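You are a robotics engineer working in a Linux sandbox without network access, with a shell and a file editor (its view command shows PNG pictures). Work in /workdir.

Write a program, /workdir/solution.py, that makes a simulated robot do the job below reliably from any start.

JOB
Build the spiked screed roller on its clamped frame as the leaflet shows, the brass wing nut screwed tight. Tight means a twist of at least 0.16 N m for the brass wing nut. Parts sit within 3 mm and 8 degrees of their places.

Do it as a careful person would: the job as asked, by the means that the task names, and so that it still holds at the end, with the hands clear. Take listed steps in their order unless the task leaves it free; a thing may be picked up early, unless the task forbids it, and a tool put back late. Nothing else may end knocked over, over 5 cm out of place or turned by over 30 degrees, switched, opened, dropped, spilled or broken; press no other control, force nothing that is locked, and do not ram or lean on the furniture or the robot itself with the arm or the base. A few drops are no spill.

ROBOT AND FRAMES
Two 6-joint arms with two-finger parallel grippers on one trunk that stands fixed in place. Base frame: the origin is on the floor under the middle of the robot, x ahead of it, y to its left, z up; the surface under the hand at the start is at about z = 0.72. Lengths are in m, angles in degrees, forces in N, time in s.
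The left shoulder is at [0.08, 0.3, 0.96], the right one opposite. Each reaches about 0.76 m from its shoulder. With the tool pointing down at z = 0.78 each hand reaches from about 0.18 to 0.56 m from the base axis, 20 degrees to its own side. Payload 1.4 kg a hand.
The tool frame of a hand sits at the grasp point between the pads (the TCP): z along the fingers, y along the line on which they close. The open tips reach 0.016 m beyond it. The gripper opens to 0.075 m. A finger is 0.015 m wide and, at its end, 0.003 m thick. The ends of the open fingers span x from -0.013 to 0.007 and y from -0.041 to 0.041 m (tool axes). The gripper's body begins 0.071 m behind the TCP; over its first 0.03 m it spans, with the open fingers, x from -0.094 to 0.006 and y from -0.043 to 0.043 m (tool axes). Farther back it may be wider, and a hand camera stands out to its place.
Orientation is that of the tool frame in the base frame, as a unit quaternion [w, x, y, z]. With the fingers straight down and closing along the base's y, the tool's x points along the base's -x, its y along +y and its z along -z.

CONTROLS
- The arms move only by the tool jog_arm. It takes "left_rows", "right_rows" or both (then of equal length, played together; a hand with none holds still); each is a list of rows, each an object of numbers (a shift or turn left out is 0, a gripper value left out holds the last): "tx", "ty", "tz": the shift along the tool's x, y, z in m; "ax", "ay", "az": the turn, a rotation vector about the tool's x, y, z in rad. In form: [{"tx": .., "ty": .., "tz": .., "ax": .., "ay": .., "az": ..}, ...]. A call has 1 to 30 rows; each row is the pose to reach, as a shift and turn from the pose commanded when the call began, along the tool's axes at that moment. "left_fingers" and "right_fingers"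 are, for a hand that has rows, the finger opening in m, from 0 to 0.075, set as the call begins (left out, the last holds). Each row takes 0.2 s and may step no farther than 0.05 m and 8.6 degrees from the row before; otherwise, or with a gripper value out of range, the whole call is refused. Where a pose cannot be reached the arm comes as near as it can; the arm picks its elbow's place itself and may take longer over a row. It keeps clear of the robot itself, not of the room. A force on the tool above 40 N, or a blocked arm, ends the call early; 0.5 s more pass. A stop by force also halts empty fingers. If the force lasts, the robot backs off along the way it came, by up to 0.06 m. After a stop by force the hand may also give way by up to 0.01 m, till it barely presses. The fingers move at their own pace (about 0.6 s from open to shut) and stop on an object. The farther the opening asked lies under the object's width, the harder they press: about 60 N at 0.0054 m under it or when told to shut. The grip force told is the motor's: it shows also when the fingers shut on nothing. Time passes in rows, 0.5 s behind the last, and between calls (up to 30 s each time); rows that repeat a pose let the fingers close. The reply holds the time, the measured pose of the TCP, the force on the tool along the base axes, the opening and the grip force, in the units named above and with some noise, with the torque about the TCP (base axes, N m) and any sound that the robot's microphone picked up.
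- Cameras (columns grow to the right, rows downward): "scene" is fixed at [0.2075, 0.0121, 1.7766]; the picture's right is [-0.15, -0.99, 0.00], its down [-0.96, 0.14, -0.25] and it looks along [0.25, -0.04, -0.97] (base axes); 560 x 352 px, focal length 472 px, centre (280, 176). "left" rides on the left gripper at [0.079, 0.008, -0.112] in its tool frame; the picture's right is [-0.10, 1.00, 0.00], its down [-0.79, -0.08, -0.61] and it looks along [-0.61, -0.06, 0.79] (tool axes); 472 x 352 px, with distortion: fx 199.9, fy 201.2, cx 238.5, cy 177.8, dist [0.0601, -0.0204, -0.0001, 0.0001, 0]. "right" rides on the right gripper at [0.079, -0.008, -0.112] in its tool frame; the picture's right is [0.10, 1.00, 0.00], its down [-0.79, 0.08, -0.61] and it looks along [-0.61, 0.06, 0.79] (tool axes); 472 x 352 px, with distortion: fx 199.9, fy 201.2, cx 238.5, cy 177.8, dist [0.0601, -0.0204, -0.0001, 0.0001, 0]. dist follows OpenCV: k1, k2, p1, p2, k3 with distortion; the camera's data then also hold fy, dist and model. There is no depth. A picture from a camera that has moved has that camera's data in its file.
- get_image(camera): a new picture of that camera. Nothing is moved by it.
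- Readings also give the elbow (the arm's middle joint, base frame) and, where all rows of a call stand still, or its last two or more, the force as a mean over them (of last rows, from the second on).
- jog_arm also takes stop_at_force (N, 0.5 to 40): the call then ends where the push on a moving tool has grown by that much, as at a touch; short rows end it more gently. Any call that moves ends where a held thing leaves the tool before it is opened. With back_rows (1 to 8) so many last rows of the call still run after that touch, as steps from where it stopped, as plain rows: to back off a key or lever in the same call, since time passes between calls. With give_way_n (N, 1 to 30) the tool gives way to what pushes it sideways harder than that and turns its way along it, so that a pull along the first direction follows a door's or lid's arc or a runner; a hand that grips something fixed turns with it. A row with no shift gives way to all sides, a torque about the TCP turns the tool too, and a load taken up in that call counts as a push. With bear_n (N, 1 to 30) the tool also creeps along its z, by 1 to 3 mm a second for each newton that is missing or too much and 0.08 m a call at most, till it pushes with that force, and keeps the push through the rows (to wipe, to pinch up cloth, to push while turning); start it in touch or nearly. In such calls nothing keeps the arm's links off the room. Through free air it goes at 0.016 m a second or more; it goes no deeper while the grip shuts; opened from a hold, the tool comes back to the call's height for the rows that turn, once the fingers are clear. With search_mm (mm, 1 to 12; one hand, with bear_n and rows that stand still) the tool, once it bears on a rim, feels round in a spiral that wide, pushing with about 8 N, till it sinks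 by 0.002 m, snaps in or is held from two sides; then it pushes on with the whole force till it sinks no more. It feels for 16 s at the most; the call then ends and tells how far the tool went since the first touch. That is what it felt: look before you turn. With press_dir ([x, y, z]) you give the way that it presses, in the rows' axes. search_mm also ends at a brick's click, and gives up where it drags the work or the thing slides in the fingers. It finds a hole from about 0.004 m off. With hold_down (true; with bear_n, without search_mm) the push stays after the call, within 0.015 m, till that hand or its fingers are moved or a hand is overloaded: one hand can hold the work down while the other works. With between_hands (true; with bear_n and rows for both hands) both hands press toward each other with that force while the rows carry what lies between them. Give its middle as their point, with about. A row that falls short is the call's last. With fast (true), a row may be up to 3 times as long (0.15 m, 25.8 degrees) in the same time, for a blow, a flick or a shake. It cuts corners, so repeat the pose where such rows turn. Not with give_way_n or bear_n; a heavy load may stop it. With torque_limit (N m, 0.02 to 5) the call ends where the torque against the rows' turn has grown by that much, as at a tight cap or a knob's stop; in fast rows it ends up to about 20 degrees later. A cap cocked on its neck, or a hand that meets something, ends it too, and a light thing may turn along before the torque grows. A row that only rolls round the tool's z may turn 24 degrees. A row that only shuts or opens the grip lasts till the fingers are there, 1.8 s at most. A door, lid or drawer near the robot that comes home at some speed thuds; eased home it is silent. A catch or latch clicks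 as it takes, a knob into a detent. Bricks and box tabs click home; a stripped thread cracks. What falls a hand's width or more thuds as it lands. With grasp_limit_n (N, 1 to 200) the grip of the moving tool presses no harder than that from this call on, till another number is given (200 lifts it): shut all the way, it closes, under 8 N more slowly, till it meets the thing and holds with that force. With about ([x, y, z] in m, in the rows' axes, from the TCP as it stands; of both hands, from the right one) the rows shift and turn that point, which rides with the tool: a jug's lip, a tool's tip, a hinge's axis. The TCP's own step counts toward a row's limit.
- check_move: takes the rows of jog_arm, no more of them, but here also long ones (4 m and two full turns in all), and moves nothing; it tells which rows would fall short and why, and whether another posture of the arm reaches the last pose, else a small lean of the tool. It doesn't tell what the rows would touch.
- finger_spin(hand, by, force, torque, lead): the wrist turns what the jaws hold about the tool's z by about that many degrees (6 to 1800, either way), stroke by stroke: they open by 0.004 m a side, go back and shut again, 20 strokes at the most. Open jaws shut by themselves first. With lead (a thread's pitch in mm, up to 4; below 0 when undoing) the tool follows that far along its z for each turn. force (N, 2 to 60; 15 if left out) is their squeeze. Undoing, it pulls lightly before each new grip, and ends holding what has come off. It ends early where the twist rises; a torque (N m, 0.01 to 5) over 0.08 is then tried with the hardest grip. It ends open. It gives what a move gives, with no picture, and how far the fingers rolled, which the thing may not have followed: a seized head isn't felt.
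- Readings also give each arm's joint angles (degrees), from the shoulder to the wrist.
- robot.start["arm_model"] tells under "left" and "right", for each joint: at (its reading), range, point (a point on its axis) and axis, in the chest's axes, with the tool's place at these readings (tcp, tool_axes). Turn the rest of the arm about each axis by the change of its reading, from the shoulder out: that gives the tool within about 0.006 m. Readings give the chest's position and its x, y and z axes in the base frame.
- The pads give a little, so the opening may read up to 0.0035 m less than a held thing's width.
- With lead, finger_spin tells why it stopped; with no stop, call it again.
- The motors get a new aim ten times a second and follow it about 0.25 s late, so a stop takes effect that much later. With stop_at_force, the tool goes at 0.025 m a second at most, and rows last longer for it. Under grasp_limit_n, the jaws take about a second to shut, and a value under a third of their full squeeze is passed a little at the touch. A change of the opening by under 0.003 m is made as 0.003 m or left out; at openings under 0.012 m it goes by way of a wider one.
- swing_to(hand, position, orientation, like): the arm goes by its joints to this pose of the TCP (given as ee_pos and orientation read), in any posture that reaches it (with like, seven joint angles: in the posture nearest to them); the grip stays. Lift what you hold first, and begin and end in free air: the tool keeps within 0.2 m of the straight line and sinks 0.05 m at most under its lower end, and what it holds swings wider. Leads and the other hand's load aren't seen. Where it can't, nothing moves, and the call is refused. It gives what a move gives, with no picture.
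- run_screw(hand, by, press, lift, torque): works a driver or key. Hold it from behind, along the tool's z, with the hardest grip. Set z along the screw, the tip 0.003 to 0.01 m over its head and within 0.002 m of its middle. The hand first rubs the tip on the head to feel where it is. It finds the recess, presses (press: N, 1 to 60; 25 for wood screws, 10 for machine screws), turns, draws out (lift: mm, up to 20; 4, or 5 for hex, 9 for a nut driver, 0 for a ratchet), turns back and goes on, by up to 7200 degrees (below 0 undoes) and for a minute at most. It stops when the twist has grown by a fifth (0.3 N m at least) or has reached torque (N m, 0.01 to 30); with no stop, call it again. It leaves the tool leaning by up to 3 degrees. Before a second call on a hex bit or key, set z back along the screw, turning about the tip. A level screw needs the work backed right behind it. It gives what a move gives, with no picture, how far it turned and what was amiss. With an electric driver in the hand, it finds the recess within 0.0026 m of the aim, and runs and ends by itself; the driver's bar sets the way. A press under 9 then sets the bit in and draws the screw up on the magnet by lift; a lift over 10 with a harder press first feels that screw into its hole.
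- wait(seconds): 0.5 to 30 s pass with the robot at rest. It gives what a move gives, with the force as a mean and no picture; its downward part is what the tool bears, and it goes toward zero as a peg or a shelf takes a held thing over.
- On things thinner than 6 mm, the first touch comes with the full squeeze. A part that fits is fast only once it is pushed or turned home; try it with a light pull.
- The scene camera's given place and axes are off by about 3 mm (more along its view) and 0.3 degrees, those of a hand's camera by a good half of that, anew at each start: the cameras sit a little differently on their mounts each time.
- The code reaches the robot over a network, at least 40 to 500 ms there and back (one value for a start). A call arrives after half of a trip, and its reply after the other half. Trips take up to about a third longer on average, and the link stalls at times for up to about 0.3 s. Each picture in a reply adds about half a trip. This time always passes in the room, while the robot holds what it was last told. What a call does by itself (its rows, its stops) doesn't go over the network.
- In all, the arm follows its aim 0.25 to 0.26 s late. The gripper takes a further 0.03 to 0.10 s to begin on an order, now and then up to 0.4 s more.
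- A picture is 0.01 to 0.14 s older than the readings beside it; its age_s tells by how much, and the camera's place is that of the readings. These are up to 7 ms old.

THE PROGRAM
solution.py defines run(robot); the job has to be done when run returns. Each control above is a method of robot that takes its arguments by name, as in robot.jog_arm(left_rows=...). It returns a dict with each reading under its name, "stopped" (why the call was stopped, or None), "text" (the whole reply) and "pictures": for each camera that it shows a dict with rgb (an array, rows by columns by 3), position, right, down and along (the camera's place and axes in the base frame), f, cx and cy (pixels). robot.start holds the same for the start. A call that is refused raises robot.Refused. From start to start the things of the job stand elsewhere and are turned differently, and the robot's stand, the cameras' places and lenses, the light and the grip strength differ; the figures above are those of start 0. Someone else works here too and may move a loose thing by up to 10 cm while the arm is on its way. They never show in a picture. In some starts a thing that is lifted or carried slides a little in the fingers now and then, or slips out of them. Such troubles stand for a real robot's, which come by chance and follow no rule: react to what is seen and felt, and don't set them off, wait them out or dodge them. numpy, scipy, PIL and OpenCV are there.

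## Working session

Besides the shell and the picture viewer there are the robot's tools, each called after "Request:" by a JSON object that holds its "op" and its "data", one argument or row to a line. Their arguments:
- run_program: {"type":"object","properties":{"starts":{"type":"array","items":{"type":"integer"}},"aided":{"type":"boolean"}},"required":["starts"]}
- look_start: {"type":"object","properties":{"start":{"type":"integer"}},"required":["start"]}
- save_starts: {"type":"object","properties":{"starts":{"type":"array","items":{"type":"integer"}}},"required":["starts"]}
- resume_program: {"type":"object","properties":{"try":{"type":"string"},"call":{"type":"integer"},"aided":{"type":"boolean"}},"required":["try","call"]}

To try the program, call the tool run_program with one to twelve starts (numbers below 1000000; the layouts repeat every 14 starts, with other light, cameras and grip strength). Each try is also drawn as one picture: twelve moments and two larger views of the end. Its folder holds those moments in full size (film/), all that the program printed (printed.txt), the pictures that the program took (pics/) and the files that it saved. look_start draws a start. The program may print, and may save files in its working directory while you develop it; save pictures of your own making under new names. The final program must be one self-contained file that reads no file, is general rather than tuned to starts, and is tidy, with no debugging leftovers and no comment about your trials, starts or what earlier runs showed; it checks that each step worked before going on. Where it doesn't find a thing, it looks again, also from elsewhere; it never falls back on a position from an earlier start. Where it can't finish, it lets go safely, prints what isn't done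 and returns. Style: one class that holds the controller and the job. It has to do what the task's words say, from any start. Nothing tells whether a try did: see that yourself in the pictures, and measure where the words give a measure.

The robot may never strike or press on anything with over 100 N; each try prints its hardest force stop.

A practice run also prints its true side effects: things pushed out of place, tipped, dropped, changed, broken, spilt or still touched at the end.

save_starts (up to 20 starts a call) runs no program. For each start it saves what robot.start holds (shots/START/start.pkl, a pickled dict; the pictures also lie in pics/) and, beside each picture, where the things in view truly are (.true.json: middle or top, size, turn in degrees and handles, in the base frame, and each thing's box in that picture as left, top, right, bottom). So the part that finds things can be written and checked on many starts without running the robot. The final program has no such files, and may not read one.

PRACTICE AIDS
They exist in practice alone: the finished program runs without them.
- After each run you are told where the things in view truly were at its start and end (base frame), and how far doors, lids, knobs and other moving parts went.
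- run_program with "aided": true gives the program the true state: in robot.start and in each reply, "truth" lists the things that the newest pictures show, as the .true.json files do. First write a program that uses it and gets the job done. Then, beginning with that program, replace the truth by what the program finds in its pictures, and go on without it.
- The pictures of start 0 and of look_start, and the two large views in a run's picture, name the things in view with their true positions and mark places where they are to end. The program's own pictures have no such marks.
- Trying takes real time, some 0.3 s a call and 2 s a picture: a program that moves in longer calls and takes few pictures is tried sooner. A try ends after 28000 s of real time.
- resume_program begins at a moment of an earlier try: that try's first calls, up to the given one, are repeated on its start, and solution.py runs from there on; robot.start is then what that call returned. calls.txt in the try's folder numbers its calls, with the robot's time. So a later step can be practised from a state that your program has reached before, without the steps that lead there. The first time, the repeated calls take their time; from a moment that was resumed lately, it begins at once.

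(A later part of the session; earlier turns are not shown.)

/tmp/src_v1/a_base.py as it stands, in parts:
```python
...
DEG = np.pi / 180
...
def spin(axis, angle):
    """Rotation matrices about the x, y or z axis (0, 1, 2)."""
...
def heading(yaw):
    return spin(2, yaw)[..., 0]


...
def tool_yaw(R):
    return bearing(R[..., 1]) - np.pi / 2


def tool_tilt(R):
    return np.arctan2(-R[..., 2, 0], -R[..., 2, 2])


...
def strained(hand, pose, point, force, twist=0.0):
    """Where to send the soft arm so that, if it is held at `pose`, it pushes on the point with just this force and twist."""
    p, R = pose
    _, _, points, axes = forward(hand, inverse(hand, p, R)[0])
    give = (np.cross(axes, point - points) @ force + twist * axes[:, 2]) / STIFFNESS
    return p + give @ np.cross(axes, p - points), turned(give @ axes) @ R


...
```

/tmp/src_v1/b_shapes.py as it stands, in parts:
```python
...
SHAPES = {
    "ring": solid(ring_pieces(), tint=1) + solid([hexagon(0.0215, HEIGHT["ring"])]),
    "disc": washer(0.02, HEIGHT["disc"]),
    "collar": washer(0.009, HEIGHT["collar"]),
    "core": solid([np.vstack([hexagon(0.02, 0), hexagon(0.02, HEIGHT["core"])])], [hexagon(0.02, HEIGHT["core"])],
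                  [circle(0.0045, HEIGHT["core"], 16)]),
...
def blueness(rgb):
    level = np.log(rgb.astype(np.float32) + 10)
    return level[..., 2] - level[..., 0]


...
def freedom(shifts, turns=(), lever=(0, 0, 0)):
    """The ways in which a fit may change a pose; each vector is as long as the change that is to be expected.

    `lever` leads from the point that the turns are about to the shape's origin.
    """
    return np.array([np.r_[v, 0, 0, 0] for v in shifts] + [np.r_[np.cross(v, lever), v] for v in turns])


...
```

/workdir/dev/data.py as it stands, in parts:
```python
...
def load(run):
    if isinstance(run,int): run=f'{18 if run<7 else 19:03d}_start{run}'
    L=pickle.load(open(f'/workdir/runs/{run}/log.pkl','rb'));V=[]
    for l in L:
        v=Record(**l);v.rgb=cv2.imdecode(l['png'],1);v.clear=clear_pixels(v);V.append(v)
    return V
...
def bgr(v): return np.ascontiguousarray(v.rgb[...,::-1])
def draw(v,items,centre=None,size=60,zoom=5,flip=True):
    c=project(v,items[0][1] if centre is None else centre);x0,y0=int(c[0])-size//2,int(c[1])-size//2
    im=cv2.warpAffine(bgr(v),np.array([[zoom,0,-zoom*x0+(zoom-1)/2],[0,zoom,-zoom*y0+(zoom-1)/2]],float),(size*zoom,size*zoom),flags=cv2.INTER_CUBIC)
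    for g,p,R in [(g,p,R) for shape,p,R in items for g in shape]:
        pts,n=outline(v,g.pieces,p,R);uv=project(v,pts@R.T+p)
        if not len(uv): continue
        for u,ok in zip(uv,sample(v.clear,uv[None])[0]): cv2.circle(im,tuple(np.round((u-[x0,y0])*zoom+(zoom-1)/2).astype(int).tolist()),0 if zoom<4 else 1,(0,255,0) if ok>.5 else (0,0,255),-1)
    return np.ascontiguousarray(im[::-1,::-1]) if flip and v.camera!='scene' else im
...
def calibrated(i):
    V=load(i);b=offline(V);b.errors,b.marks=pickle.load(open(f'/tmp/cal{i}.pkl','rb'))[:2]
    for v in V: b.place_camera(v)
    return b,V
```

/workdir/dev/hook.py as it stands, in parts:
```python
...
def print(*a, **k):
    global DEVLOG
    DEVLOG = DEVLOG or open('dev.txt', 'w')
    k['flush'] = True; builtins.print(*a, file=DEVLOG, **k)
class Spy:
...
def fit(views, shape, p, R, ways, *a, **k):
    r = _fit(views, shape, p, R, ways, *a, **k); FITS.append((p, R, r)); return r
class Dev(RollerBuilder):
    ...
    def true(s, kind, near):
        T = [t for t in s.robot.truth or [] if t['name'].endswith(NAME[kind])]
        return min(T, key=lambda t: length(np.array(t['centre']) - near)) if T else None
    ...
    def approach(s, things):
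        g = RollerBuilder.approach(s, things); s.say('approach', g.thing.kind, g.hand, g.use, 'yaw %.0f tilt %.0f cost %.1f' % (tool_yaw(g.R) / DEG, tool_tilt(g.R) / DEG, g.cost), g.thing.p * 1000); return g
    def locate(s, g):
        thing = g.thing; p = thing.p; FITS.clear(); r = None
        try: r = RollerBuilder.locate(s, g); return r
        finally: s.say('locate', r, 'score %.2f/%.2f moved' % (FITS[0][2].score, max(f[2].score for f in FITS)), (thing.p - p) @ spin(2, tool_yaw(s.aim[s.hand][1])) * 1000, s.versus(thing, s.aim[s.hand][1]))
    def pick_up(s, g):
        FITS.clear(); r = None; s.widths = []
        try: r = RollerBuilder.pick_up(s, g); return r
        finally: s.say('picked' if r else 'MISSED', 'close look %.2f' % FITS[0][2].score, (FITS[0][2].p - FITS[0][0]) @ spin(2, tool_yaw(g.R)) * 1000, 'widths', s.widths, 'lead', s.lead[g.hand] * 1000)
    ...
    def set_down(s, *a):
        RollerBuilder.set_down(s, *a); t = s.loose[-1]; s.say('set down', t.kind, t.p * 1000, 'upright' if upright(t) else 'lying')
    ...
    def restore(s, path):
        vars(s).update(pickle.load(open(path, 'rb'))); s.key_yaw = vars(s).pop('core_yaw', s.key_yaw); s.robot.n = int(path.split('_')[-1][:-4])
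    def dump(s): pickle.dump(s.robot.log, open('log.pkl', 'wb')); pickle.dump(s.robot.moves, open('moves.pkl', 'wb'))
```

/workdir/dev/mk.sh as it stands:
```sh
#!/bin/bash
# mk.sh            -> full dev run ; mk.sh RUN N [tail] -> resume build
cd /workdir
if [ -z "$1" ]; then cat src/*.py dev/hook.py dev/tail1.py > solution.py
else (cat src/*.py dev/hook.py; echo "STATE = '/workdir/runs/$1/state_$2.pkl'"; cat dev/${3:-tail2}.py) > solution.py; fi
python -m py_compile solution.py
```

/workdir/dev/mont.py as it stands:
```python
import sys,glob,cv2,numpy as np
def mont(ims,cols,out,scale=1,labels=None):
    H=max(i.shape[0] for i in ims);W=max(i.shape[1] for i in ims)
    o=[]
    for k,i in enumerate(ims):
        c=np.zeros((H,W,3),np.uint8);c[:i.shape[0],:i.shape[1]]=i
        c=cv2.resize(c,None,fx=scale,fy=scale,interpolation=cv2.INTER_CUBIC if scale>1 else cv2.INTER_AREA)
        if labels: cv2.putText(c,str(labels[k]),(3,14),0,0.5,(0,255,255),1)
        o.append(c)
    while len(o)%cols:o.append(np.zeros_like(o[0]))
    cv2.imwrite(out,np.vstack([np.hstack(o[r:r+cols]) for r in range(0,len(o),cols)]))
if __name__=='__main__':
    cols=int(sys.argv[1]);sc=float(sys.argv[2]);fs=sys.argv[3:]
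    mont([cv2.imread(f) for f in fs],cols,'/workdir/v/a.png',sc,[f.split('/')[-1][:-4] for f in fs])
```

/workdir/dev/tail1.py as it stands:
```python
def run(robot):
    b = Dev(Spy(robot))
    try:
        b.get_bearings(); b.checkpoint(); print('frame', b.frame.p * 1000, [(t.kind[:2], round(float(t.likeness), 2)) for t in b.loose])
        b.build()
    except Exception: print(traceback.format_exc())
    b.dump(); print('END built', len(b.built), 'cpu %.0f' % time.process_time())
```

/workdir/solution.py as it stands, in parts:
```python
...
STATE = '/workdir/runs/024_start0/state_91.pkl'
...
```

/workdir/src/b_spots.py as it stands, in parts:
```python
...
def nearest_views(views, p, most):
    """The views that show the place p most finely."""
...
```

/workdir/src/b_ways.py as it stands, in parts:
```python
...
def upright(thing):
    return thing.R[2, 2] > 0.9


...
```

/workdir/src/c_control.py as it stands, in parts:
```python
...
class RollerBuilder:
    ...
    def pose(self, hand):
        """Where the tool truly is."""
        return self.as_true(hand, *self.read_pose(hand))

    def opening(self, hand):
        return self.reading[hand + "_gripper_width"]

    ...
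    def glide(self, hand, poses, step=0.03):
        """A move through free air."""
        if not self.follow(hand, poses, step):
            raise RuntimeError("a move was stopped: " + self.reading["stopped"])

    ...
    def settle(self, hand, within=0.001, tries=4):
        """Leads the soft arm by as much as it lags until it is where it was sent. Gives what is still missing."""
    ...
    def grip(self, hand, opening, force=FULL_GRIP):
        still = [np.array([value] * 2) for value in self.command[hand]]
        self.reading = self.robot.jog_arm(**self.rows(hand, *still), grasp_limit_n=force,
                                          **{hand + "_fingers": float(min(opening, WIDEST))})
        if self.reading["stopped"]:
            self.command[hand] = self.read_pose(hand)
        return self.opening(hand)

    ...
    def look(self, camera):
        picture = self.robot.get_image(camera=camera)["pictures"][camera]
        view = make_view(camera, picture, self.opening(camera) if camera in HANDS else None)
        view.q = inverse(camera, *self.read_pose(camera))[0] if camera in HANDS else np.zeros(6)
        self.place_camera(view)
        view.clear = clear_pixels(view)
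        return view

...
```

```bash
cd /workdir; ls runs/030_start0 | tr '\n' ' '; grep -n "collar" runs/030_start0/dev.txt | tail -5; awk '/SEATED collar/{f=1} f' runs/030_start0/dev.txt | head -40; cat runs/030_start0/printed.txt | tail -20; cat dev/data.py dev/v_log.py
```

```text
calls.txt dev.txt film film.png log.pkl moves.pkl pics printed.txt solution.py state_119.pkl state_156.pkl state_185.pkl state_215.pkl state_243.pkl state_272.pkl state_304.pkl state_344.pkl state_376.pkl state_401.pkl state_427.pkl state_457.pkl state_566.pkl 96:[432 603s] approach collar right fit yaw -60 tilt 20 cost 0.9 [ 420.9 -309.2  720. ]
100:[448 625s] sweep collar right [ 0.  -1.5 -9. ] yaw 28 off -4 tilt 20 axle 0.52 at 0.7
102:[457 638s] SEATED collar [('0.50', array([ 0.5, -0.8, -0.7]))] [(0.908, 'disc'), (0.919, 'llar')]
[457 638s] SEATED collar [('0.50', array([ 0.5, -0.8, -0.7]))] [(0.908, 'disc'), (0.919, 'llar')]
[457 638s] checkpoint 12 cpu 62
[460 643s] approach nut right shift yaw 35 tilt -20 cost 14.0 [ 425.2 -369.4  728. ]
[461 643s] locate True score 0.29/0.29 moved [-1.2 -0.7  0. ] vs truth [-5.3  1.1  0. ] tilt 90/90 dyaw -1
[468 652s] picked close look 0.48 [ 0.  -0.9  0.2] widths [0.0128] lead [ 1.  -1.8  1. ]
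[475 662s] set down nut [ 410.1 -310.3  728. ] lying
[478 667s] approach nut right raise yaw 6 tilt -20 cost 0.8 [ 410.1 -310.3  728. ]
[479 667s] locate True score 0.46/0.46 moved [ 0.4 -1.7  0. ] vs truth [-3.1 -2.2  0. ] tilt 90/90 dyaw 4
[488 678s] MISSED close look 0.53 [-0.  -0.1 -0.2] widths [0.0, 0.0518] lead [0. 0. 0.]
[490 680s] approach nut right raise yaw 2 tilt -20 cost 0.4 [ 410.6 -311.9  728. ]
[491 680s] locate False score 0.00/0.37 moved [-20.5  14.6  -8. ] vs truth [-2.4 -1.   0.5] tilt 0/0 dyaw -9
[494 685s] approach nut right fit yaw -34 tilt 35 cost 1.8 [ 389.6 -298.1  720. ]
[495 685s] locate False score 0.45/0.50 moved [ 2.3 -0.1  0. ] vs truth [ 0.9 -2.4  0.5] tilt 0/0 dyaw -0
[497 687s] approach nut right fit yaw -25 tilt 40 cost 1.5 [ 391.4 -299.5  720. ]
[498 687s] locate True score 0.45/0.46 moved [-0.2 -0.7  0. ] vs truth [ 0.4 -3.2  0.5] tilt 0/0 dyaw -1
[507 697s] picked close look 0.51 [-0.   0.5  0.6] widths [0.0147] lead [ 0.1 -1.7 -0.7]
[512 704s] held ['0.49'] change [ 0.  -0.1  1.4] [-0.  -0.   1.3] vs truth [-0.4  3.8  0.8] tilt 0/0 dyaw 1
[514 712s] sweep nut right [ 9.   3.6 -7.9] yaw 86 off 54 tilt 40 axle 0.44 at 0.6
[516 719s] screw_on False [15.7  9.9  3.3] [np.float64(957.3), np.float64(945.4), np.float64(941.5), np.float64(957.1)]
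[521 725s] SLID ['0.24', '0.35'] change [ 0.2 -1.1 -0. ] [ 0.  13.1  1.1] vs truth [-1.1  1.7 -1.1] tilt 13/9 dyaw 12
Setback: the nut has slid in the fingers
[528 742s] set down nut [ 410.2 -146.1  720. ] upright
[530 744s] approach nut right fit yaw -260 tilt 35 cost 1.5 [ 410.2 -146.1  720. ]
[531 744s] locate True score 0.59/0.62 moved [-0.6  0.9  0. ] vs truth [-1.4  2.9  0.5] tilt 0/0 dyaw 1
[540 754s] picked close look 0.61 [-0.   0.4  0.7] widths [0.0147] lead [ 0.6 -0.3 -0.8]
[543 757s] held ['0.53'] change [ 0.  -0.1  0.7] [-0.  -0.   1.5] vs truth [-0.2  3.4 -0.1] tilt 0/0 dyaw 3
[547 766s] sweep nut right [ 8.7  5.  -7. ] yaw 86 off 54 tilt 35 axle 0.38 at 0.9
[549 773s] screw_on False [-10.9  12.4  -7. ] [np.float64(956.6), np.float64(947.3), np.float64(934.8), np.float64(947.7)]
[554 780s] held ['0.53'] change [-0.   0.1  0.7] [ 0.  -0.   0.5] vs truth [-2.   2.3 -0.7] tilt 0/1 dyaw 2
[558 789s] sweep nut right [-0.5  2.  -2.2] yaw 87 off 55 tilt 35 axle 0.27 at -0.6
[561 798s] screw_on True [-1.6 -1.4 -1.9] [np.float64(952.1), np.float64(951.8), np.float64(953.3), np.float64(952.9)]
[566 803s] SEATED nut [('0.55', array([ 0.8, -1.2, -0.1]))] [(0.919, 'llar'), (0.943, ' nut')]
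[566 803s] checkpoint 13 cpu 75
[567 804s]   grip 0.056: before Mz -0.07 yaw 32 w 0.0282, after Mz -0.03 w 0.0563
[573 813s]   grip 0.000: before Mz 0.05 yaw -13 w 0.0563, after Mz -0.05 w 0.0141
[575 816s]   grip 0.056: before Mz 0.07 yaw -42 w 0.0141, after Mz 0.01 w 0.0557
[577 825s]   grip 0.000: before Mz -0.07 yaw -253 w 0.0557, after Mz 0.07 w 0.0147
[579 832s]   grip 0.056: before Mz 0.05 yaw -43 w 0.0141, after Mz 0.03 w 0.0560
[582 841s]   grip 0.000: before Mz 0.00 yaw -253 w 0.0560, after Mz -0.04 w 0.0141
[584 848s]   grip 0.056: before Mz 0.07 yaw -43 w 0.0141, after Mz -0.02 w 0.0557
import sys,glob,pickle,os;sys.path[:0]=['/workdir/dev']
os.environ.setdefault('OMP_NUM_THREADS','1')
exec(''.join(open(f).read() for f in sorted(glob.glob('/workdir/src/*.py'))))
from mont import mont
np.set_printoptions(precision=2,suppress=True,linewidth=170)
def load(run):
    if isinstance(run,int): run=f'{18 if run<7 else 19:03d}_start{run}'
    L=pickle.load(open(f'/workdir/runs/{run}/log.pkl','rb'));V=[]
    for l in L:
        v=Record(**l);v.rgb=cv2.imdecode(l['png'],1);v.clear=clear_pixels(v);V.append(v)
    return V
def things(V,name):
    return sorted({(tuple(t['centre']),t.get('yaw',0)) for v in V for t in v.truth or [] if t['name'].endswith(name)})
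def bgr(v): return np.ascontiguousarray(v.rgb[...,::-1])
def draw(v,items,centre=None,size=60,zoom=5,flip=True):
    c=project(v,items[0][1] if centre is None else centre);x0,y0=int(c[0])-size//2,int(c[1])-size//2
    im=cv2.warpAffine(bgr(v),np.array([[zoom,0,-zoom*x0+(zoom-1)/2],[0,zoom,-zoom*y0+(zoom-1)/2]],float),(size*zoom,size*zoom),flags=cv2.INTER_CUBIC)
    for g,p,R in [(g,p,R) for shape,p,R in items for g in shape]:
        pts,n=outline(v,g.pieces,p,R);uv=project(v,pts@R.T+p)
        if not len(uv): continue
        for u,ok in zip(uv,sample(v.clear,uv[None])[0]): cv2.circle(im,tuple(np.round((u-[x0,y0])*zoom+(zoom-1)/2).astype(int).tolist()),0 if zoom<4 else 1,(0,255,0) if ok>.5 else (0,0,255),-1)
    return np.ascontiguousarray(im[::-1,::-1]) if flip and v.camera!='scene' else im
def offline(V):
    b=RollerBuilder.__new__(RollerBuilder);b.errors={"left": ERROR_MEAN.copy(), "right": ERROR_MEAN.copy(), "scene": np.zeros(30)};b.hand=b.held=b.frame=b.leaflet=b.block=None;b.loose=[];b.built=[];b.key_yaw=0.;b.misses=0;b.chance=np.random.default_rng(0);b.cleared=.3;b.searches=0;b.aim=dict(PARKED);b.command=dict(PARKED);b.lead={h:np.zeros(3) for h in HANDS};b.reading={h+'_gripper_width':.075 for h in HANDS}
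    for v in V: b.place_camera(v)
    return b
def calibrated(i):
    V=load(i);b=offline(V);b.errors,b.marks=pickle.load(open(f'/tmp/cal{i}.pkl','rb'))[:2]
    for v in V: b.place_camera(v)
    return b,V
exec(open('/workdir/dev/data.py').read())
run,tag=sys.argv[1:3];size=int(sys.argv[3]) if sys.argv[3:] else 120;zoom=int(sys.argv[4]) if sys.argv[4:] else 3
ims=[]
for v in load(run):
    if v.tag in tag.split(',') and (len(sys.argv)<6 or str(v.n) in sys.argv[5].split(',')):
        items=[];c=None
        if v.held: h=Record(**v.held);t=in_room(h,*v.tool);items=[(SHAPES[h.kind],t.p,t.R)];c=t.p-.006*Z
        else: c=v.tool[0]+.06*v.tool[1][:,2]
        if v.tag!='locate' and hasattr(v,'frame'): items+=[(solid([cylinder(.004,AXLE_TIP-.03,AXLE_TIP,16)]),v.frame['p'],np.eye(3))]
        im=draw(v,items,c,size,zoom);cv2.putText(im,str(v.n),(3,14),0,.5,(0,255,255));ims.append(im)
k=1280//(size*zoom)
ims+=[ims[0]*0]*(-len(ims)%k)
cv2.imwrite('v/a.png',np.vstack([np.hstack(ims[i:i+k]) for i in range(0,len(ims),k)]))
```

```bash
cd /workdir; cat > dev/tail3.py <<'EOF'
def nut_truth(b):
    t = [t for t in b.robot.truth or [] if t['name'].endswith('nut')]
    return t[0] if t else None
def brief(t): return t and {k: t[k] for k in t if k not in ('name', 'box', 'size')}
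def trial(b, dy, dz, mode):
    for _ in range(4):
        things = [t for t in b.loose if t.kind == 'nut']
        if upright(things[0]): return None
        g = b.approach(things)
        if b.locate(g) and g.use != 'raise':
            b.pick_up(g); b.set_down(); continue
        if g.use == 'raise' and not upright(g.thing): break
    hand, thing, R = g.hand, g.thing, g.R
    b.glide(hand, [(g.ready, R)]); b.settle(hand, 0.002, 2)
    found = fit([b.look(hand)], SHAPES['nut'], thing.p, thing.R, freedom([0.0015 * R[:, 1], 0.0015 * Z]))
    b.glide(hand, [(g.p + (found.p - thing.p) @ R[:, 1] * R[:, 1] + dy * R[:, 1] + dz * Z, R)], 0.01)
    missing = b.settle(hand)
    b.look(hand); print('  trial', dy, dz, mode, 'missing', missing * 1000, brief(nut_truth(b)))
    if mode == 'staged':
        for w in (.046, .042, .039, .036):
            b.grip(hand, w); b.look(hand); print('     w', b.opening(hand), brief(nut_truth(b)))
    if mode == 'soft':
        b.grip(hand, 0, 5); print('     soft', b.opening(hand))
    w = b.grip(hand, 0); b.look(hand); print('   => w', w, brief(nut_truth(b)))
    b.lead[hand] = np.zeros(3); b.grip(hand, g.opening)
    b.glide(hand, [(g.ready, R), (g.view, R)], 0.015)
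    b.locate(g)
    return w
def run(robot):
    b = Dev(Spy(robot)); b.restore(STATE)
    try:
        for dy, dz, mode in [(0, 0, 'staged'), (0.003, 0, 'staged'), (-0.003, 0, 'staged'), (0, 0, 'hard'), (0.002, 0, 'soft'), (-0.002, 0, 'soft'), (0.002, -0.002, 'hard'), (-0.002, -0.002, 'hard')]:
            if trial(b, dy, dz, mode) is None: break
    except Exception: print(traceback.format_exc())
    b.dump()
EOF
dev/mk.sh 030_start0 457 tail3; grep -n "^45[5-9]" runs/030_start0/calls.txt | cut -c1-150
```

```text
455:455 637.1 s check_move
456:456 638.4 s jog_arm
457:457 638.5 s get_image
458:458 640.0 s jog_arm
459:459 640.2 s check_move
```

Request:
{"op": "resume_program", "data": {
  "try": "030_start0",
  "call": 457,
  "aided": true
}}

```text
start 0: the program ran to its end; ended at 683 s after 42 calls; force stops 0; side effects: none; picture: runs/031_start0/film.png
truly, at the start (base frame, m): six-sided core middle [0.508, -0.156, 0.798], turned -96.0 degrees; spike ring middle [0.308, -0.086, 0.728], turned 174.0 degrees; spike ring middle [0.394, -0.1, 0.728], turned -7.0 degrees; spike ring middle [0.439, 0.061, 0.728], turned -27.0 degrees; spike ring middle [0.443, 0.186, 0.728], turned -119.0 degrees; spike ring middle [0.33, 0.232, 0.728], turned 45.0 degrees; spike ring middle [0.539, 0.131, 0.728], turned -2.0 degrees; spike ring middle [0.633, 0.009, 0.728], turned 121.0 degrees; spike ring middle [0.645, 0.155, 0.728], turned -83.0 degrees; end disc middle [0.574, -0.259, 0.726], turned 6.0 degrees; end disc middle [0.433, -0.184, 0.726], turned 179.0 degrees; steel collar middle [0.424, -0.308, 0.725], turned -45.0 degrees; brass wing nut middle [0.434, -0.378, 0.728], turned 26.0 degrees; square walnut block middle [0.413, 0.342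, 0.73], turned -91.0 degrees; short walnut block middle [0.343, 0.325, 0.73], turned -91.0 degrees; short walnut block middle [0.483, 0.325, 0.73], turned -89.0 degrees
truly, at the end (base frame, m): spike ring middle [0.458, -0.05, 0.814], turned 118.0 degrees; spike ring middle [0.458, -0.05, 0.782], turned -2.0 degrees; spike ring middle [0.458, -0.05, 0.798], turned -2.0 degrees; spike ring middle [0.458, -0.05, 0.845], turned -122.0 degrees; spike ring middle [0.458, -0.05, 0.861], turned -2.0 degrees; spike ring middle [0.458, -0.05, 0.829], turned -2.0 degrees; spike ring middle [0.458, -0.051, 0.893], turned 118.0 degrees; spike ring middle [0.458, -0.05, 0.877], turned -122.0 degrees; end disc middle [0.458, -0.05, 0.768], turned 42.0 degrees; end disc middle [0.458, -0.05, 0.908], turned 136.0 degrees; steel collar middle [0.458, -0.05, 0.919], turned 51.0 degrees; brass wing nut middle [0.37, -0.328, 0.73], turned -172.0 degrees; blue mailer left inner wall middle [0.396, -0.514, 0.721], turned to -0.0 degrees (shut 90.0, open 0.0); peg block middle [0.506, -0.156, 0.74], turned -96.0 degrees; oak sample middle [0.568, -0.425, 0.728], turned -3.0 degrees; blue mailer left wall top middle [0.396, -0.547, 0.721], turned to -0.0 degrees (shut 90.0, open 0.0)
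truly, parts that move: blue mailer left front ear turns from 90 (shut) to 0 (open) degrees: -0 at the start, -0 to -0 on the way, -0 at the end; blue mailer left inner wall turns from 90 (shut) to 0 (open) degrees: -0 at the start, -0 to -0 on the way, -0 at the end; blue mailer left wall top turns from 90 (shut) to 0 (open) degrees: -0 at the start, -0 to -0 on the way, -0 at the end
```

```bash
cd /workdir; cat runs/031_start0/dev.txt; python dev/v_log.py 031_start0 trial 100 4
```

```text
[460 642s] approach nut right shift yaw 35 tilt -20 cost 14.0 [ 425.2 -369.4  728. ]
[461 642s] locate True score 0.29/0.29 moved [-1.2 -0.6  0. ] vs truth [-5.4  1.2  0. ] tilt 90/90 dyaw -2
[468 651s] picked close look 0.48 [-0.  -1.   1.8] widths [0.0093] lead [ 0.5 -1.7  0.8]
[475 661s] set down nut [ 410.7 -310.4  728. ] lying
[478 666s] approach nut right raise yaw 6 tilt -20 cost 0.8 [ 410.7 -310.4  728. ]
[479 666s] locate True score 0.52/0.53 moved [-0.8 -3.3  0. ] vs truth [-3.5 -1.3  0. ] tilt 90/90 dyaw -9
  trial 0 0 staged missing [0.7 0.4 0.1] {'centre': [0.424, -0.311, 0.728], 'yaw': 105.0, 'tilt': 90, 'foot_top_z': [0.714, 0.741]}
     w 0.0464 {'centre': [0.424, -0.311, 0.728], 'yaw': 105.0, 'tilt': 90, 'foot_top_z': [0.714, 0.741]}
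     w 0.0422 {'centre': [0.424, -0.311, 0.728], 'yaw': 105.0, 'tilt': 90, 'foot_top_z': [0.714, 0.741]}
     w 0.0394 {'centre': [0.425, -0.311, 0.728], 'yaw': 104.0, 'tilt': 90, 'foot_top_z': [0.714, 0.741]}
     w 0.0365 {'centre': [0.424, -0.312, 0.728], 'yaw': 103.0, 'tilt': 89, 'foot_top_z': [0.714, 0.742]}
   => w 0.0 {'centre': [0.37, -0.328, 0.73], 'yaw': -172.0, 'tilt': 0, 'foot_top_z': [0.72, 0.741]}
[499 683s] locate False score 0.02/0.44 moved [-45.1 -13.2  -8. ] vs truth [-3.6 -3.   0.5] tilt 0/0 dyaw 0
```

View /workdir/v/a.png

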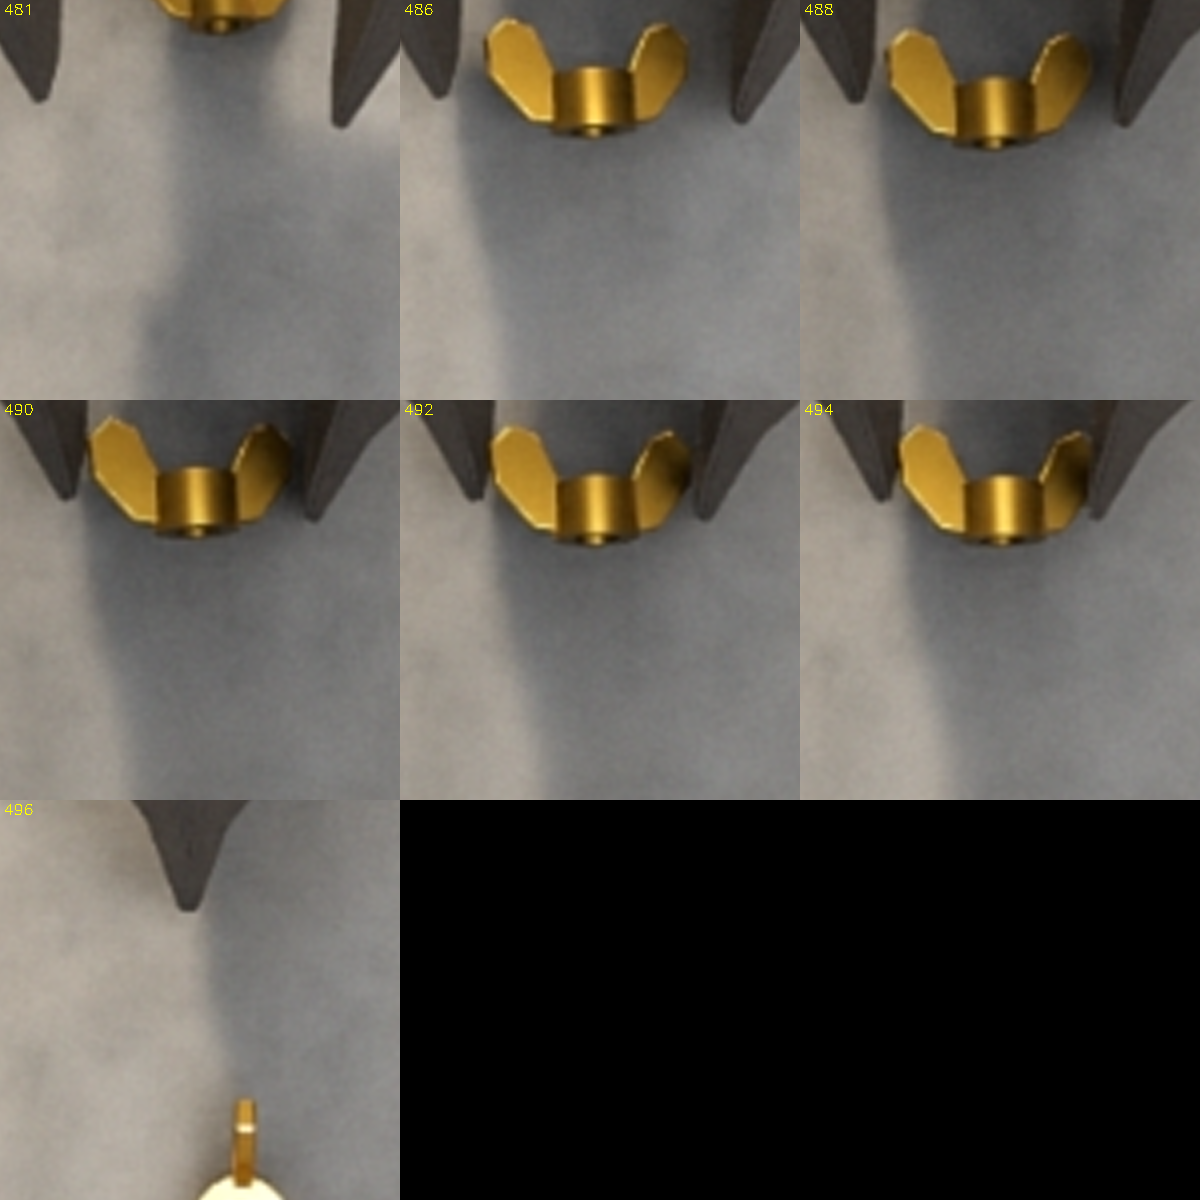

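```bash
cd /workdir; python - <<'EOF'
import json,glob
for i in range(14):
    for f in glob.glob(f'shots/{i}/pics/*scene*.true.json')+glob.glob(f'shots/{i}/*scene*.true.json'):
        T=json.load(open(f)); T=T if isinstance(T,list) else T.get('things',T)
        for t in T:
            if t['name'].endswith('nut'): print(i,t)
EOF
cat > dev/t_roll.py <<'EOF'
exec(open('/workdir/dev/data.py').read())
V=[v for v in load('031_start0') if v.tag in('trial','locate','pick_up')]
for v in V[:8]:
    t=[t for t in v.truth if t['name'].endswith('nut')][0]
    out=[]
    for roll in (-25,-17,-8,0,8,17,25):
        R=spin(2,t['yaw']*DEG)@spin(0,90*DEG)@spin(2,roll*DEG)
        p=np.array(t['centre'])-R[:,2]*.0105
        f=fit([v],SHAPES['nut'],p,R,freedom([.003*X,.003*Y],[3*DEG*Z]),(2,1,.5))
        out.append(f.score)
    print(v.n,v.tag,t['foot_top_z'],np.array(out))
EOF
python dev/t_roll.py
```

```text
0 {'name': 'brass wing nut', 'centre': [0.434, -0.378, 0.728], 'size': [0.04, 0.016, 0.021], 'yaw': 26.0, 'tilt': 90, 'foot_top_z': [0.72, 0.736], 'box': [430, 170, 444, 181]}
1 {'name': 'brass wing nut', 'centre': [0.261, -0.163, 0.728], 'size': [0.04, 0.016, 0.021], 'yaw': 22.0, 'tilt': 90, 'foot_top_z': [0.72, 0.736], 'box': [302, 190, 315, 200]}
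2 {'name': 'brass wing nut', 'centre': [0.356, -0.148, 0.728], 'size': [0.04, 0.016, 0.021], 'yaw': -90.0, 'tilt': 90, 'foot_top_z': [0.72, 0.736], 'box': [314, 228, 328, 239]}
3 {'name': 'brass wing nut', 'centre': [0.32, -0.18, 0.728], 'size': [0.04, 0.016, 0.021], 'yaw': -111.0, 'tilt': 90, 'foot_top_z': [0.72, 0.736], 'box': [314, 180, 327, 188]}
4 {'name': 'brass wing nut', 'centre': [0.298, 0.144, 0.728], 'size': [0.04, 0.016, 0.021], 'yaw': 163.0, 'tilt': 90, 'foot_top_z': [0.714, 0.741], 'box': [230, 236, 240, 252]}
5 {'name': 'brass wing nut', 'centre': [0.49, -0.042, 0.728], 'size': [0.04, 0.016, 0.021], 'yaw': 98.0, 'tilt': 90, 'foot_top_z': [0.714, 0.741], 'box': [280, 147, 293, 156]}
6 {'name': 'brass wing nut', 'centre': [0.332, -0.188, 0.728], 'size': [0.04, 0.016, 0.021], 'yaw': 176.0, 'tilt': 90, 'foot_top_z': [0.72, 0.736], 'box': [327, 261, 340, 277]}
7 {'name': 'brass wing nut', 'centre': [0.433, -0.204, 0.728], 'size': [0.04, 0.016, 0.021], 'yaw': 157.0, 'tilt': 90, 'foot_top_z': [0.72, 0.736], 'box': [321, 243, 338, 255]}
8 {'name': 'brass wing nut', 'centre': [0.57, -0.215, 0.728], 'size': [0.04, 0.016, 0.021], 'yaw': 96.0, 'tilt': 90, 'foot_top_z': [0.72, 0.736], 'box': [309, 115, 323, 124]}
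9 {'name': 'brass wing nut', 'centre': [0.308, -0.107, 0.728], 'size': [0.04, 0.016, 0.021], 'yaw': 99.0, 'tilt': 90, 'foot_top_z': [0.72, 0.736], 'box': [281, 267, 297, 281]}
10 {'name': 'brass wing nut', 'centre': [0.507, -0.217, 0.728], 'size': [0.04, 0.016, 0.021], 'yaw': -139.0, 'tilt': 90, 'foot_top_z': [0.72, 0.736], 'box': [364, 179, 376, 195]}
11 {'name': 'brass wing nut', 'centre': [0.478, -0.218, 0.728], 'size': [0.04, 0.016, 0.021], 'yaw': -35.0, 'tilt': 90, 'foot_top_z': [0.72, 0.736], 'box': [345, 142, 356, 153]}
12 {'name': 'brass wing nut', 'centre': [0.522, -0.294, 0.728], 'size': [0.04, 0.016, 0.021], 'yaw': -92.0, 'tilt': 90, 'foot_top_z': [0.72, 0.736], 'box': [232, 150, 240, 160]}
13 {'name': 'brass wing nut', 'centre': [0.383, -0.153, 0.728], 'size': [0.04, 0.016, 0.021], 'yaw': -30.0, 'tilt': 90, 'foot_top_z': [0.72, 0.736], 'box': [344, 184, 354, 200]}
461 locate [0.72, 0.736] [0.24 0.27 0.29 0.29 0.29 0.27 0.24]
463 pick_up [0.72, 0.736] [0.32 0.42 0.47 0.49 0.49 0.49 0.48]
479 locate [0.714, 0.741] [0.47 0.5  0.52 0.53 0.55 0.56 0.53]
481 trial [0.714, 0.741] [0.44 0.5  0.52 0.54 0.55 0.58 0.57]
486 trial [0.714, 0.741] [0.48 0.51 0.53 0.55 0.57 0.58 0.56]
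488 trial [0.714, 0.741] [0.49 0.51 0.53 0.54 0.56 0.58 0.57]
490 trial [0.714, 0.741] [0.47 0.52 0.55 0.56 0.56 0.56 0.57]
492 trial [0.714, 0.741] [0.49 0.54 0.57 0.58 0.58 0.59 0.55]
```

```bash
cd /workdir
python - <<'EOF'
s=open('/workdir/dev/tail3.py').read()
a=s.index('    b.look(hand); print'); e=s.index('    b.lead[hand] = np.zeros(3)')
s=s[:a]+'''    pose = b.aim[hand]; z0 = b.pose(hand)[0][2]
    b.glide(hand, [strained(hand, (pose[0] - 0.003 * Z, R), pose[0] + 0.016 * R[:, 2], -mode[0] * Z)], 0.004)
    b.look(hand); print('  trial', dy, dx, mode, 'missing', missing * 1000, 'sank %.1f' % ((z0 - b.pose(hand)[0][2]) * 1000), 'moved', (b.pose(hand)[0] - pose[0]) @ spin(2, tool_yaw(R)) * 1000, 'tilt %.1f' % (tool_tilt(b.pose(hand)[1]) / DEG), brief(nut_truth(b)))
    w = b.grip(hand, 0, mode[1]); b.glide(hand, [(pose[0] + 0.02 * Z, R)], 0.005); b.grip(hand, 0)
    b.look(hand); print('   => w', w, b.opening(hand), brief(nut_truth(b)))
    b.glide(hand, [(pose[0] - 0.001 * Z, R)], 0.005); b.settle(hand, 0.001, 2)
'''+s[e:]
s=s.replace('def trial(b, dy, dz, mode)','def trial(b, dy, dx, mode)').replace('dz * Z','dx * heading(tool_yaw(R))').replace('for dy, dz, mode in [','for dy, dz, mode in [(0,0,(1,30)),(0,0,(1,200)),(.002,0,(1,200)),(-.002,0,(1,200)),(0,.003,(1,200)),(0,-.003,(1,200)),(0,.005,(1,200)),(0,-.005,(1,200))] or [')
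open('/workdir/dev/tail3.py','w').write(s)
EOF
dev/mk.sh 030_start0 457 tail3
```

```text
(no output)
```

Request:
{"op": "resume_program", "data": {
  "try": "030_start0",
  "call": 457,
  "aided": true
}}

```text
start 0: the program ran to its end; ended at 642 s after 4 calls; force stops 0; side effects: none; picture: runs/032_start0/film.png
truly, at the start (base frame, m): six-sided core middle [0.508, -0.156, 0.798], turned -96.0 degrees; spike ring middle [0.308, -0.086, 0.728], turned 174.0 degrees; spike ring middle [0.394, -0.1, 0.728], turned -7.0 degrees; spike ring middle [0.439, 0.061, 0.728], turned -27.0 degrees; spike ring middle [0.443, 0.186, 0.728], turned -119.0 degrees; spike ring middle [0.33, 0.232, 0.728], turned 45.0 degrees; spike ring middle [0.539, 0.131, 0.728], turned -2.0 degrees; spike ring middle [0.633, 0.009, 0.728], turned 121.0 degrees; spike ring middle [0.645, 0.155, 0.728], turned -83.0 degrees; end disc middle [0.574, -0.259, 0.726], turned 6.0 degrees; end disc middle [0.433, -0.184, 0.726], turned 179.0 degrees; steel collar middle [0.424, -0.308, 0.725], turned -45.0 degrees; brass wing nut middle [0.434, -0.378, 0.728], turned 26.0 degrees; square walnut block middle [0.413, 0.342, 0.73], turned -91.0 degrees; short walnut block middle [0.343, 0.325, 0.73], turned -91.0 degrees; short walnut block middle [0.483, 0.325, 0.73], turned -89.0 degrees
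truly, at the end (base frame, m): spike ring middle [0.458, -0.05, 0.814], turned 118.0 degrees; spike ring middle [0.458, -0.05, 0.782], turned -2.0 degrees; spike ring middle [0.458, -0.05, 0.798], turned -2.0 degrees; spike ring middle [0.458, -0.05, 0.845], turned -122.0 degrees; spike ring middle [0.458, -0.05, 0.861], turned -2.0 degrees; spike ring middle [0.458, -0.05, 0.829], turned -2.0 degrees; spike ring middle [0.458, -0.051, 0.893], turned 118.0 degrees; spike ring middle [0.458, -0.05, 0.877], turned -122.0 degrees; end disc middle [0.458, -0.05, 0.768], turned 42.0 degrees; end disc middle [0.458, -0.05, 0.908], turned 136.0 degrees; steel collar middle [0.458, -0.05, 0.919], turned 51.0 degrees; brass wing nut middle [0.434, -0.378, 0.728], turned 26.0 degrees; oak sample middle [0.568, -0.425, 0.728], turned -3.0 degrees; blue mailer left inner wall middle [0.396, -0.514, 0.721], turned to -0.0 degrees (shut 90.0, open 0.0); walnut sample middle [0.578, -0.5, 0.728], turned -2.0 degrees; peg block middle [0.506, -0.156, 0.74], turned -96.0 degrees
truly, parts that move: blue mailer left inner wall turns from 90 (shut) to 0 (open) degrees: -0 at the start, -0 to -0 on the way, -0 at the end; blue mailer left wall top turns from 90 (shut) to 0 (open) degrees: -0 at the start, -0 to -0 on the way, -0 at the end
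```

```bash
cd /workdir; cat runs/032_start0/dev.txt; python dev/v_log.py 032_start0 trial 80 3
```

```text
[460 642s] approach nut right shift yaw 35 tilt -20 cost 14.0 [ 425.2 -369.4  728. ]
[461 642s] locate None score 0.18/0.18 moved [0. 0. 0.] vs truth [-3.7  1.7  0. ] tilt 90/90 dyaw 1
Traceback (most recent call last):
  File "solution.py", line 1717, in run
    if trial(b, dy, dz, mode) is None: break
       ~~~~~^^^^^^^^^^^^^^^^^
  File "solution.py", line 1695, in trial
    if b.locate(g) and g.use != 'raise':
       ~~~~~~~~^^^
  File "solution.py", line 1638, in locate
    try: r = RollerBuilder.locate(s, g); return r
             ~~~~~~~~~~~~~~~~~~~~^^^^^^
  File "solution.py", line 1262, in locate
    raise RuntimeError("the %s is not where it was" % kind)
RuntimeError: the nut is not where it was
Traceback (most recent call last):
  File "/workdir/dev/v_log.py", line 12, in <module>
    ims+=[ims[0]*0]*(-len(ims)%k)
          ~~~^^^
IndexError: list index out of range
```

```bash
cd /workdir; cat > dev/t_x.py <<'EOF'
exec(open('/workdir/dev/data.py').read())
ims=[]
for run in ('030_start0','031_start0','032_start0'):
    v=[v for v in load(run) if v.n==461][0]
    t=[t for t in v.truth if t['name'].endswith('nut')][0]
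    R=spin(2,t['yaw']*DEG)@spin(0,90*DEG); p=np.array(t['centre'])-R[:,2]*.0105
    f=fit([v],SHAPES['nut'],p,R,freedom([.003*X,.003*Y],[3*DEG*Z]),(2,1,.5)); print(f.score,f.seen,(f.p-p)*1000)
    ims.append(np.vstack([cv2.resize(bgr(v)[::-1,::-1],(420,313)),draw(v,[(SHAPES['nut'],f.p,f.R)],None,70,6)]))
cv2.imwrite('v/a.png',np.hstack(ims))
EOF
python dev/t_x.py; cat runs/032_start0/pics/*right*.json | tr -d ' \n' | cut -c1-900; ls runs/032_start0/pics
```

```text
0.2921677165436385 1.0 [-4.43 -1.72  0.  ]
0.29058655714582315 1.0 [-4.61 -1.94  0.  ]
0.17713572675968015 1.0 [-4.28 -2.38  0.  ]
{"position":[0.2951,-0.1568,1.0236],"right":[-0.58,0.8135,-0.0415],"down":[0.2049,0.195,0.9591],"along":[0.7883,0.5479,-0.2798],"f":199.9,"cx":238.5,"cy":177.8,"fy":201.2,"dist":[0.0601,-0.0204,-0.0001,0.0001,0],"model":"radial","age_s":0.017}{"position":[0.4268,-0.3834,0.9566],"right":[-0.6364,0.7712,0.0135],"down":[0.7335,0.5997,0.3198],"along":[0.2385,0.2134,-0.9474],"f":199.9,"cx":238.5,"cy":177.8,"fy":201.2,"dist":[0.0601,-0.0204,-0.0001,0.0001,0],"model":"radial","age_s":0.037}
509_right.json
509_right.png
513_right.json
513_right.png
```

View /workdir/v/a.png

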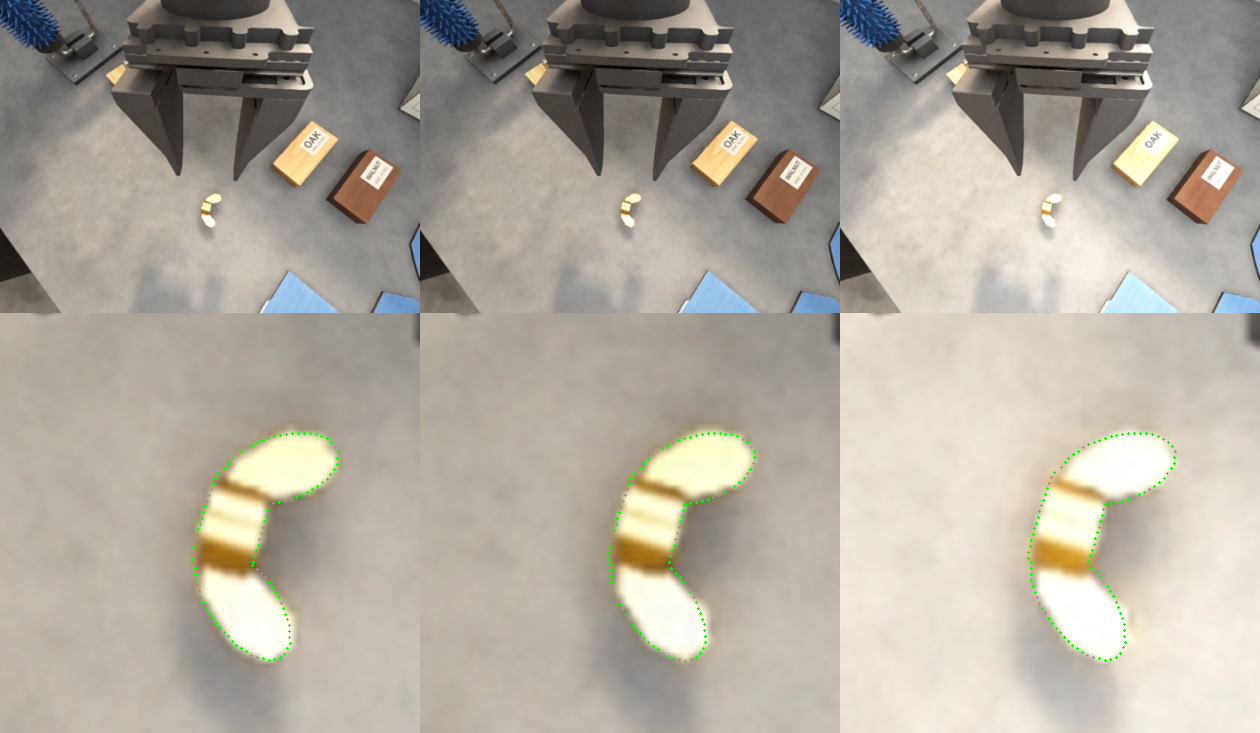

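```bash
cd /workdir; cat dev/t_stock.py; ls /tmp/*.pkl | head -3; cat > dev/t_x.py <<'EOF'
exec(open('/workdir/dev/data.py').read())
def mk(k,lo,hi):
    def edge_field(rgb, blur, tint, zoom=1):
        image = tint * blueness(rgb) if tint else np.log(rgb.astype(np.float32) + 25)
        if tint<0: image=image+k*((rgb[...,1].astype(np.float32)-lo)/(hi-lo)).clip(0,1)
        image = cv2.GaussianBlur(cv2.resize(image, None, fx=zoom, fy=zoom, interpolation=cv2.INTER_CUBIC), (0, 0), blur * zoom)
        scale = zoom * np.hypot(blur, 0.8) / 8
        gx, gy = cv2.Sobel(image, -1, 1, 0, scale=scale), cv2.Sobel(image, -1, 0, 1, scale=scale)
        if tint: return -np.dstack([gx, gy]) / (np.hypot(gx, gy) + 0.15)[..., None]
        size = np.sqrt((gx * gx + gy * gy).mean(-1))
        return np.dstack([(gx * gx - gy * gy).mean(-1), 2 * (gx * gy).mean(-1)]) / (size * (size + 0.07) + 1e-6)[..., None]
    return edge_field
cases=[]
for run in ('030_start0','031_start0','032_start0'): cases.append([v for v in load(run) if v.n==461])
for i in range(14):
    b,V=calibrated(i); c,yaw=things(V,'nut')[0]
    cases.append(nearest_views(V,np.array(c),5)); del V
for par in ((0,200,255),(.6,200,255),(.8,215,250),(1.,180,255)):
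    edge_field=mk(*par); S=[]; F=[]
    for vs in cases:
        for v in vs:
            T=[t for t in v.truth if t['name'].endswith('nut')]
            if not T: continue
            t=T[0];R=spin(2,t['yaw']*DEG)@spin(0,90*DEG); p=np.array(t['centre'])-R[:,2]*.0105
            S.append(fit([v],SHAPES['nut'],p,R,freedom([.004*X,.004*Y],[3*DEG*Z]),(2,1,.5)).score)
            F.append(fit([v],SHAPES['nut'],p+.04*heading(len(S)),R,freedom([.0025*X,.0025*Y],[3*DEG*Z]),(2,1,.5)).score)
    print(par,np.array(S[:3]),np.percentile(S,[0,5,10,25,50]),'false',np.percentile(F,[50,75,90,100]))
EOF
python dev/t_x.py
```

```text
exec(open('/workdir/dev/data.py').read())
for i in map(int,sys.argv[1:]):
    b,V=calibrated(i);b.frame=find_frame(V);b.leaflet=find_leaflet(V,b.frame);b.take_stock(V)
    places = np.array([at_height(thing.p, TABLE) for thing in b.loose])
    b.bare_spots = np.array([(a + c) / 2 for a, c in itertools.combinations_with_replacement(places, 2)])
    T=things(V,'brass wing nut')[0]
    print(i,' '.join('%s %.2f'%(t.kind[:2],t.likeness) for t in b.loose),'nutyaw %.0f'%(wrap(bearing([t for t in b.loose if t.kind=='nut'][0].R[:,0])-T[1]*DEG,np.pi)/DEG),flush=True)
    pickle.dump(vars(b),open(f'/tmp/world{i}.pkl','wb'))
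/tmp/cal0.pkl
/tmp/cal1.pkl
/tmp/cal10.pkl
(0, 200, 255) [0.29 0.29 0.18] [0.18 0.26 0.28 0.4  0.5 ] false [0.02 0.03 0.07 0.15]
(0.6, 200, 255) [0.52 0.51 0.47] [0.25 0.41 0.45 0.48 0.52] false [0.02 0.03 0.07 0.15]
(0.8, 215, 250) [0.54 0.52 0.51] [0.2  0.37 0.44 0.48 0.52] false [0.02 0.03 0.07 0.15]
(1.0, 180, 255) [0.59 0.57 0.51] [0.3  0.44 0.48 0.51 0.55] false [0.02 0.04 0.08 0.14]
```

```bash
cd /workdir; python - <<'EOF'
s=open('src/b_shapes.py').read()
s=s.replace('''def edge_field(rgb, blur, tint, zoom=1):
    """At each pixel a vector for the edge there, of length 0 to 1.

    With a tint (1: blue, -1: yellow) it points away from that colour. Otherwise it has no sign, so its angle is doubled.
    """
    image = tint * blueness(rgb) if tint else np.log(rgb.astype(np.float32) + 25)
''','''def brassiness(rgb):
    """Yellow, or the white of its glare."""
    return (rgb[..., 1].astype(np.float32) - 195).clip(0) / 85 - blueness(rgb)


def edge_field(rgb, blur, tint, zoom=1):
    """At each pixel a vector for the edge there, of length 0 to 1.

    With a tint (1: blue, 2: brass) it points away from that colour. Otherwise it has no sign, so its angle is doubled.
    """
    image = (blueness, brassiness)[tint - 1](rgb) if tint else np.log(rgb.astype(np.float32) + 25)
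''').replace('tint=-1','tint=2')
open('src/b_shapes.py','w').write(s)
EOF
dev/mk.sh 030_start0 457 tail3
```

```text
(no output)
```

Request:
{"op": "resume_program", "data": {
  "try": "030_start0",
  "call": 457,
  "aided": true
}}

```text
start 0: the program ran to its end; ended at 822 s after 171 calls; force stops 0; side effects: none; picture: runs/033_start0/film.png
truly, at the start (base frame, m): six-sided core middle [0.508, -0.156, 0.798], turned -96.0 degrees; spike ring middle [0.308, -0.086, 0.728], turned 174.0 degrees; spike ring middle [0.394, -0.1, 0.728], turned -7.0 degrees; spike ring middle [0.439, 0.061, 0.728], turned -27.0 degrees; spike ring middle [0.443, 0.186, 0.728], turned -119.0 degrees; spike ring middle [0.33, 0.232, 0.728], turned 45.0 degrees; spike ring middle [0.539, 0.131, 0.728], turned -2.0 degrees; spike ring middle [0.633, 0.009, 0.728], turned 121.0 degrees; spike ring middle [0.645, 0.155, 0.728], turned -83.0 degrees; end disc middle [0.574, -0.259, 0.726], turned 6.0 degrees; end disc middle [0.433, -0.184, 0.726], turned 179.0 degrees; steel collar middle [0.424, -0.308, 0.725], turned -45.0 degrees; brass wing nut middle [0.434, -0.378, 0.728], turned 26.0 degrees; square walnut block middle [0.413, 0.342, 0.73], turned -91.0 degrees; short walnut block middle [0.343, 0.325, 0.73], turned -91.0 degrees; short walnut block middle [0.483, 0.325, 0.73], turned -89.0 degrees
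truly, at the end (base frame, m): spike ring middle [0.458, -0.05, 0.814], turned 118.0 degrees; spike ring middle [0.458, -0.05, 0.782], turned -2.0 degrees; spike ring middle [0.458, -0.05, 0.798], turned -2.0 degrees; spike ring middle [0.458, -0.05, 0.845], turned -122.0 degrees; spike ring middle [0.458, -0.05, 0.861], turned -2.0 degrees; spike ring middle [0.458, -0.05, 0.829], turned -2.0 degrees; spike ring middle [0.458, -0.051, 0.893], turned 118.0 degrees; spike ring middle [0.458, -0.05, 0.877], turned -122.0 degrees; end disc middle [0.458, -0.05, 0.908], turned 136.0 degrees; steel collar middle [0.458, -0.05, 0.919], turned 51.0 degrees; brass wing nut middle [0.357, -0.315, 0.727], turned 37.0 degrees; blue mailer left inner wall middle [0.396, -0.514, 0.721], turned to -0.0 degrees (shut 90.0, open 0.0); blue mailer left wall top middle [0.396, -0.547, 0.721], turned to -0.0 degrees (shut 90.0, open 0.0); blue mailer left front ear middle [0.315, -0.593, 0.721], turned to -0.0 degrees (shut 90.0, open 0.0); blue mailer left outer wall middle [0.396, -0.581, 0.721], turned to -0.0 degrees (shut 90.0, open 0.0); oak sample middle [0.568, -0.425, 0.728], turned -3.0 degrees
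truly, parts that move: blue mailer left inner wall turns from 90 (shut) to 0 (open) degrees: -0 at the start, -0 to -0 on the way, -0 at the end; blue mailer left wall top turns from 90 (shut) to 0 (open) degrees: -0 at the start, -0 to -0 on the way, -0 at the end; blue mailer left outer wall turns from 90 (shut) to 0 (open) degrees: -0 at the start, -0 to -0 on the way, -0 at the end; blue mailer left back ear turns from 90 (shut) to 0 (open) degrees: 0 at the start, 0 to 0 on the way, 0 at the end; blue mailer left front ear turns from 90 (shut) to 0 (open) degrees: -0 at the start, -0 to -0 on the way, -0 at the end
```

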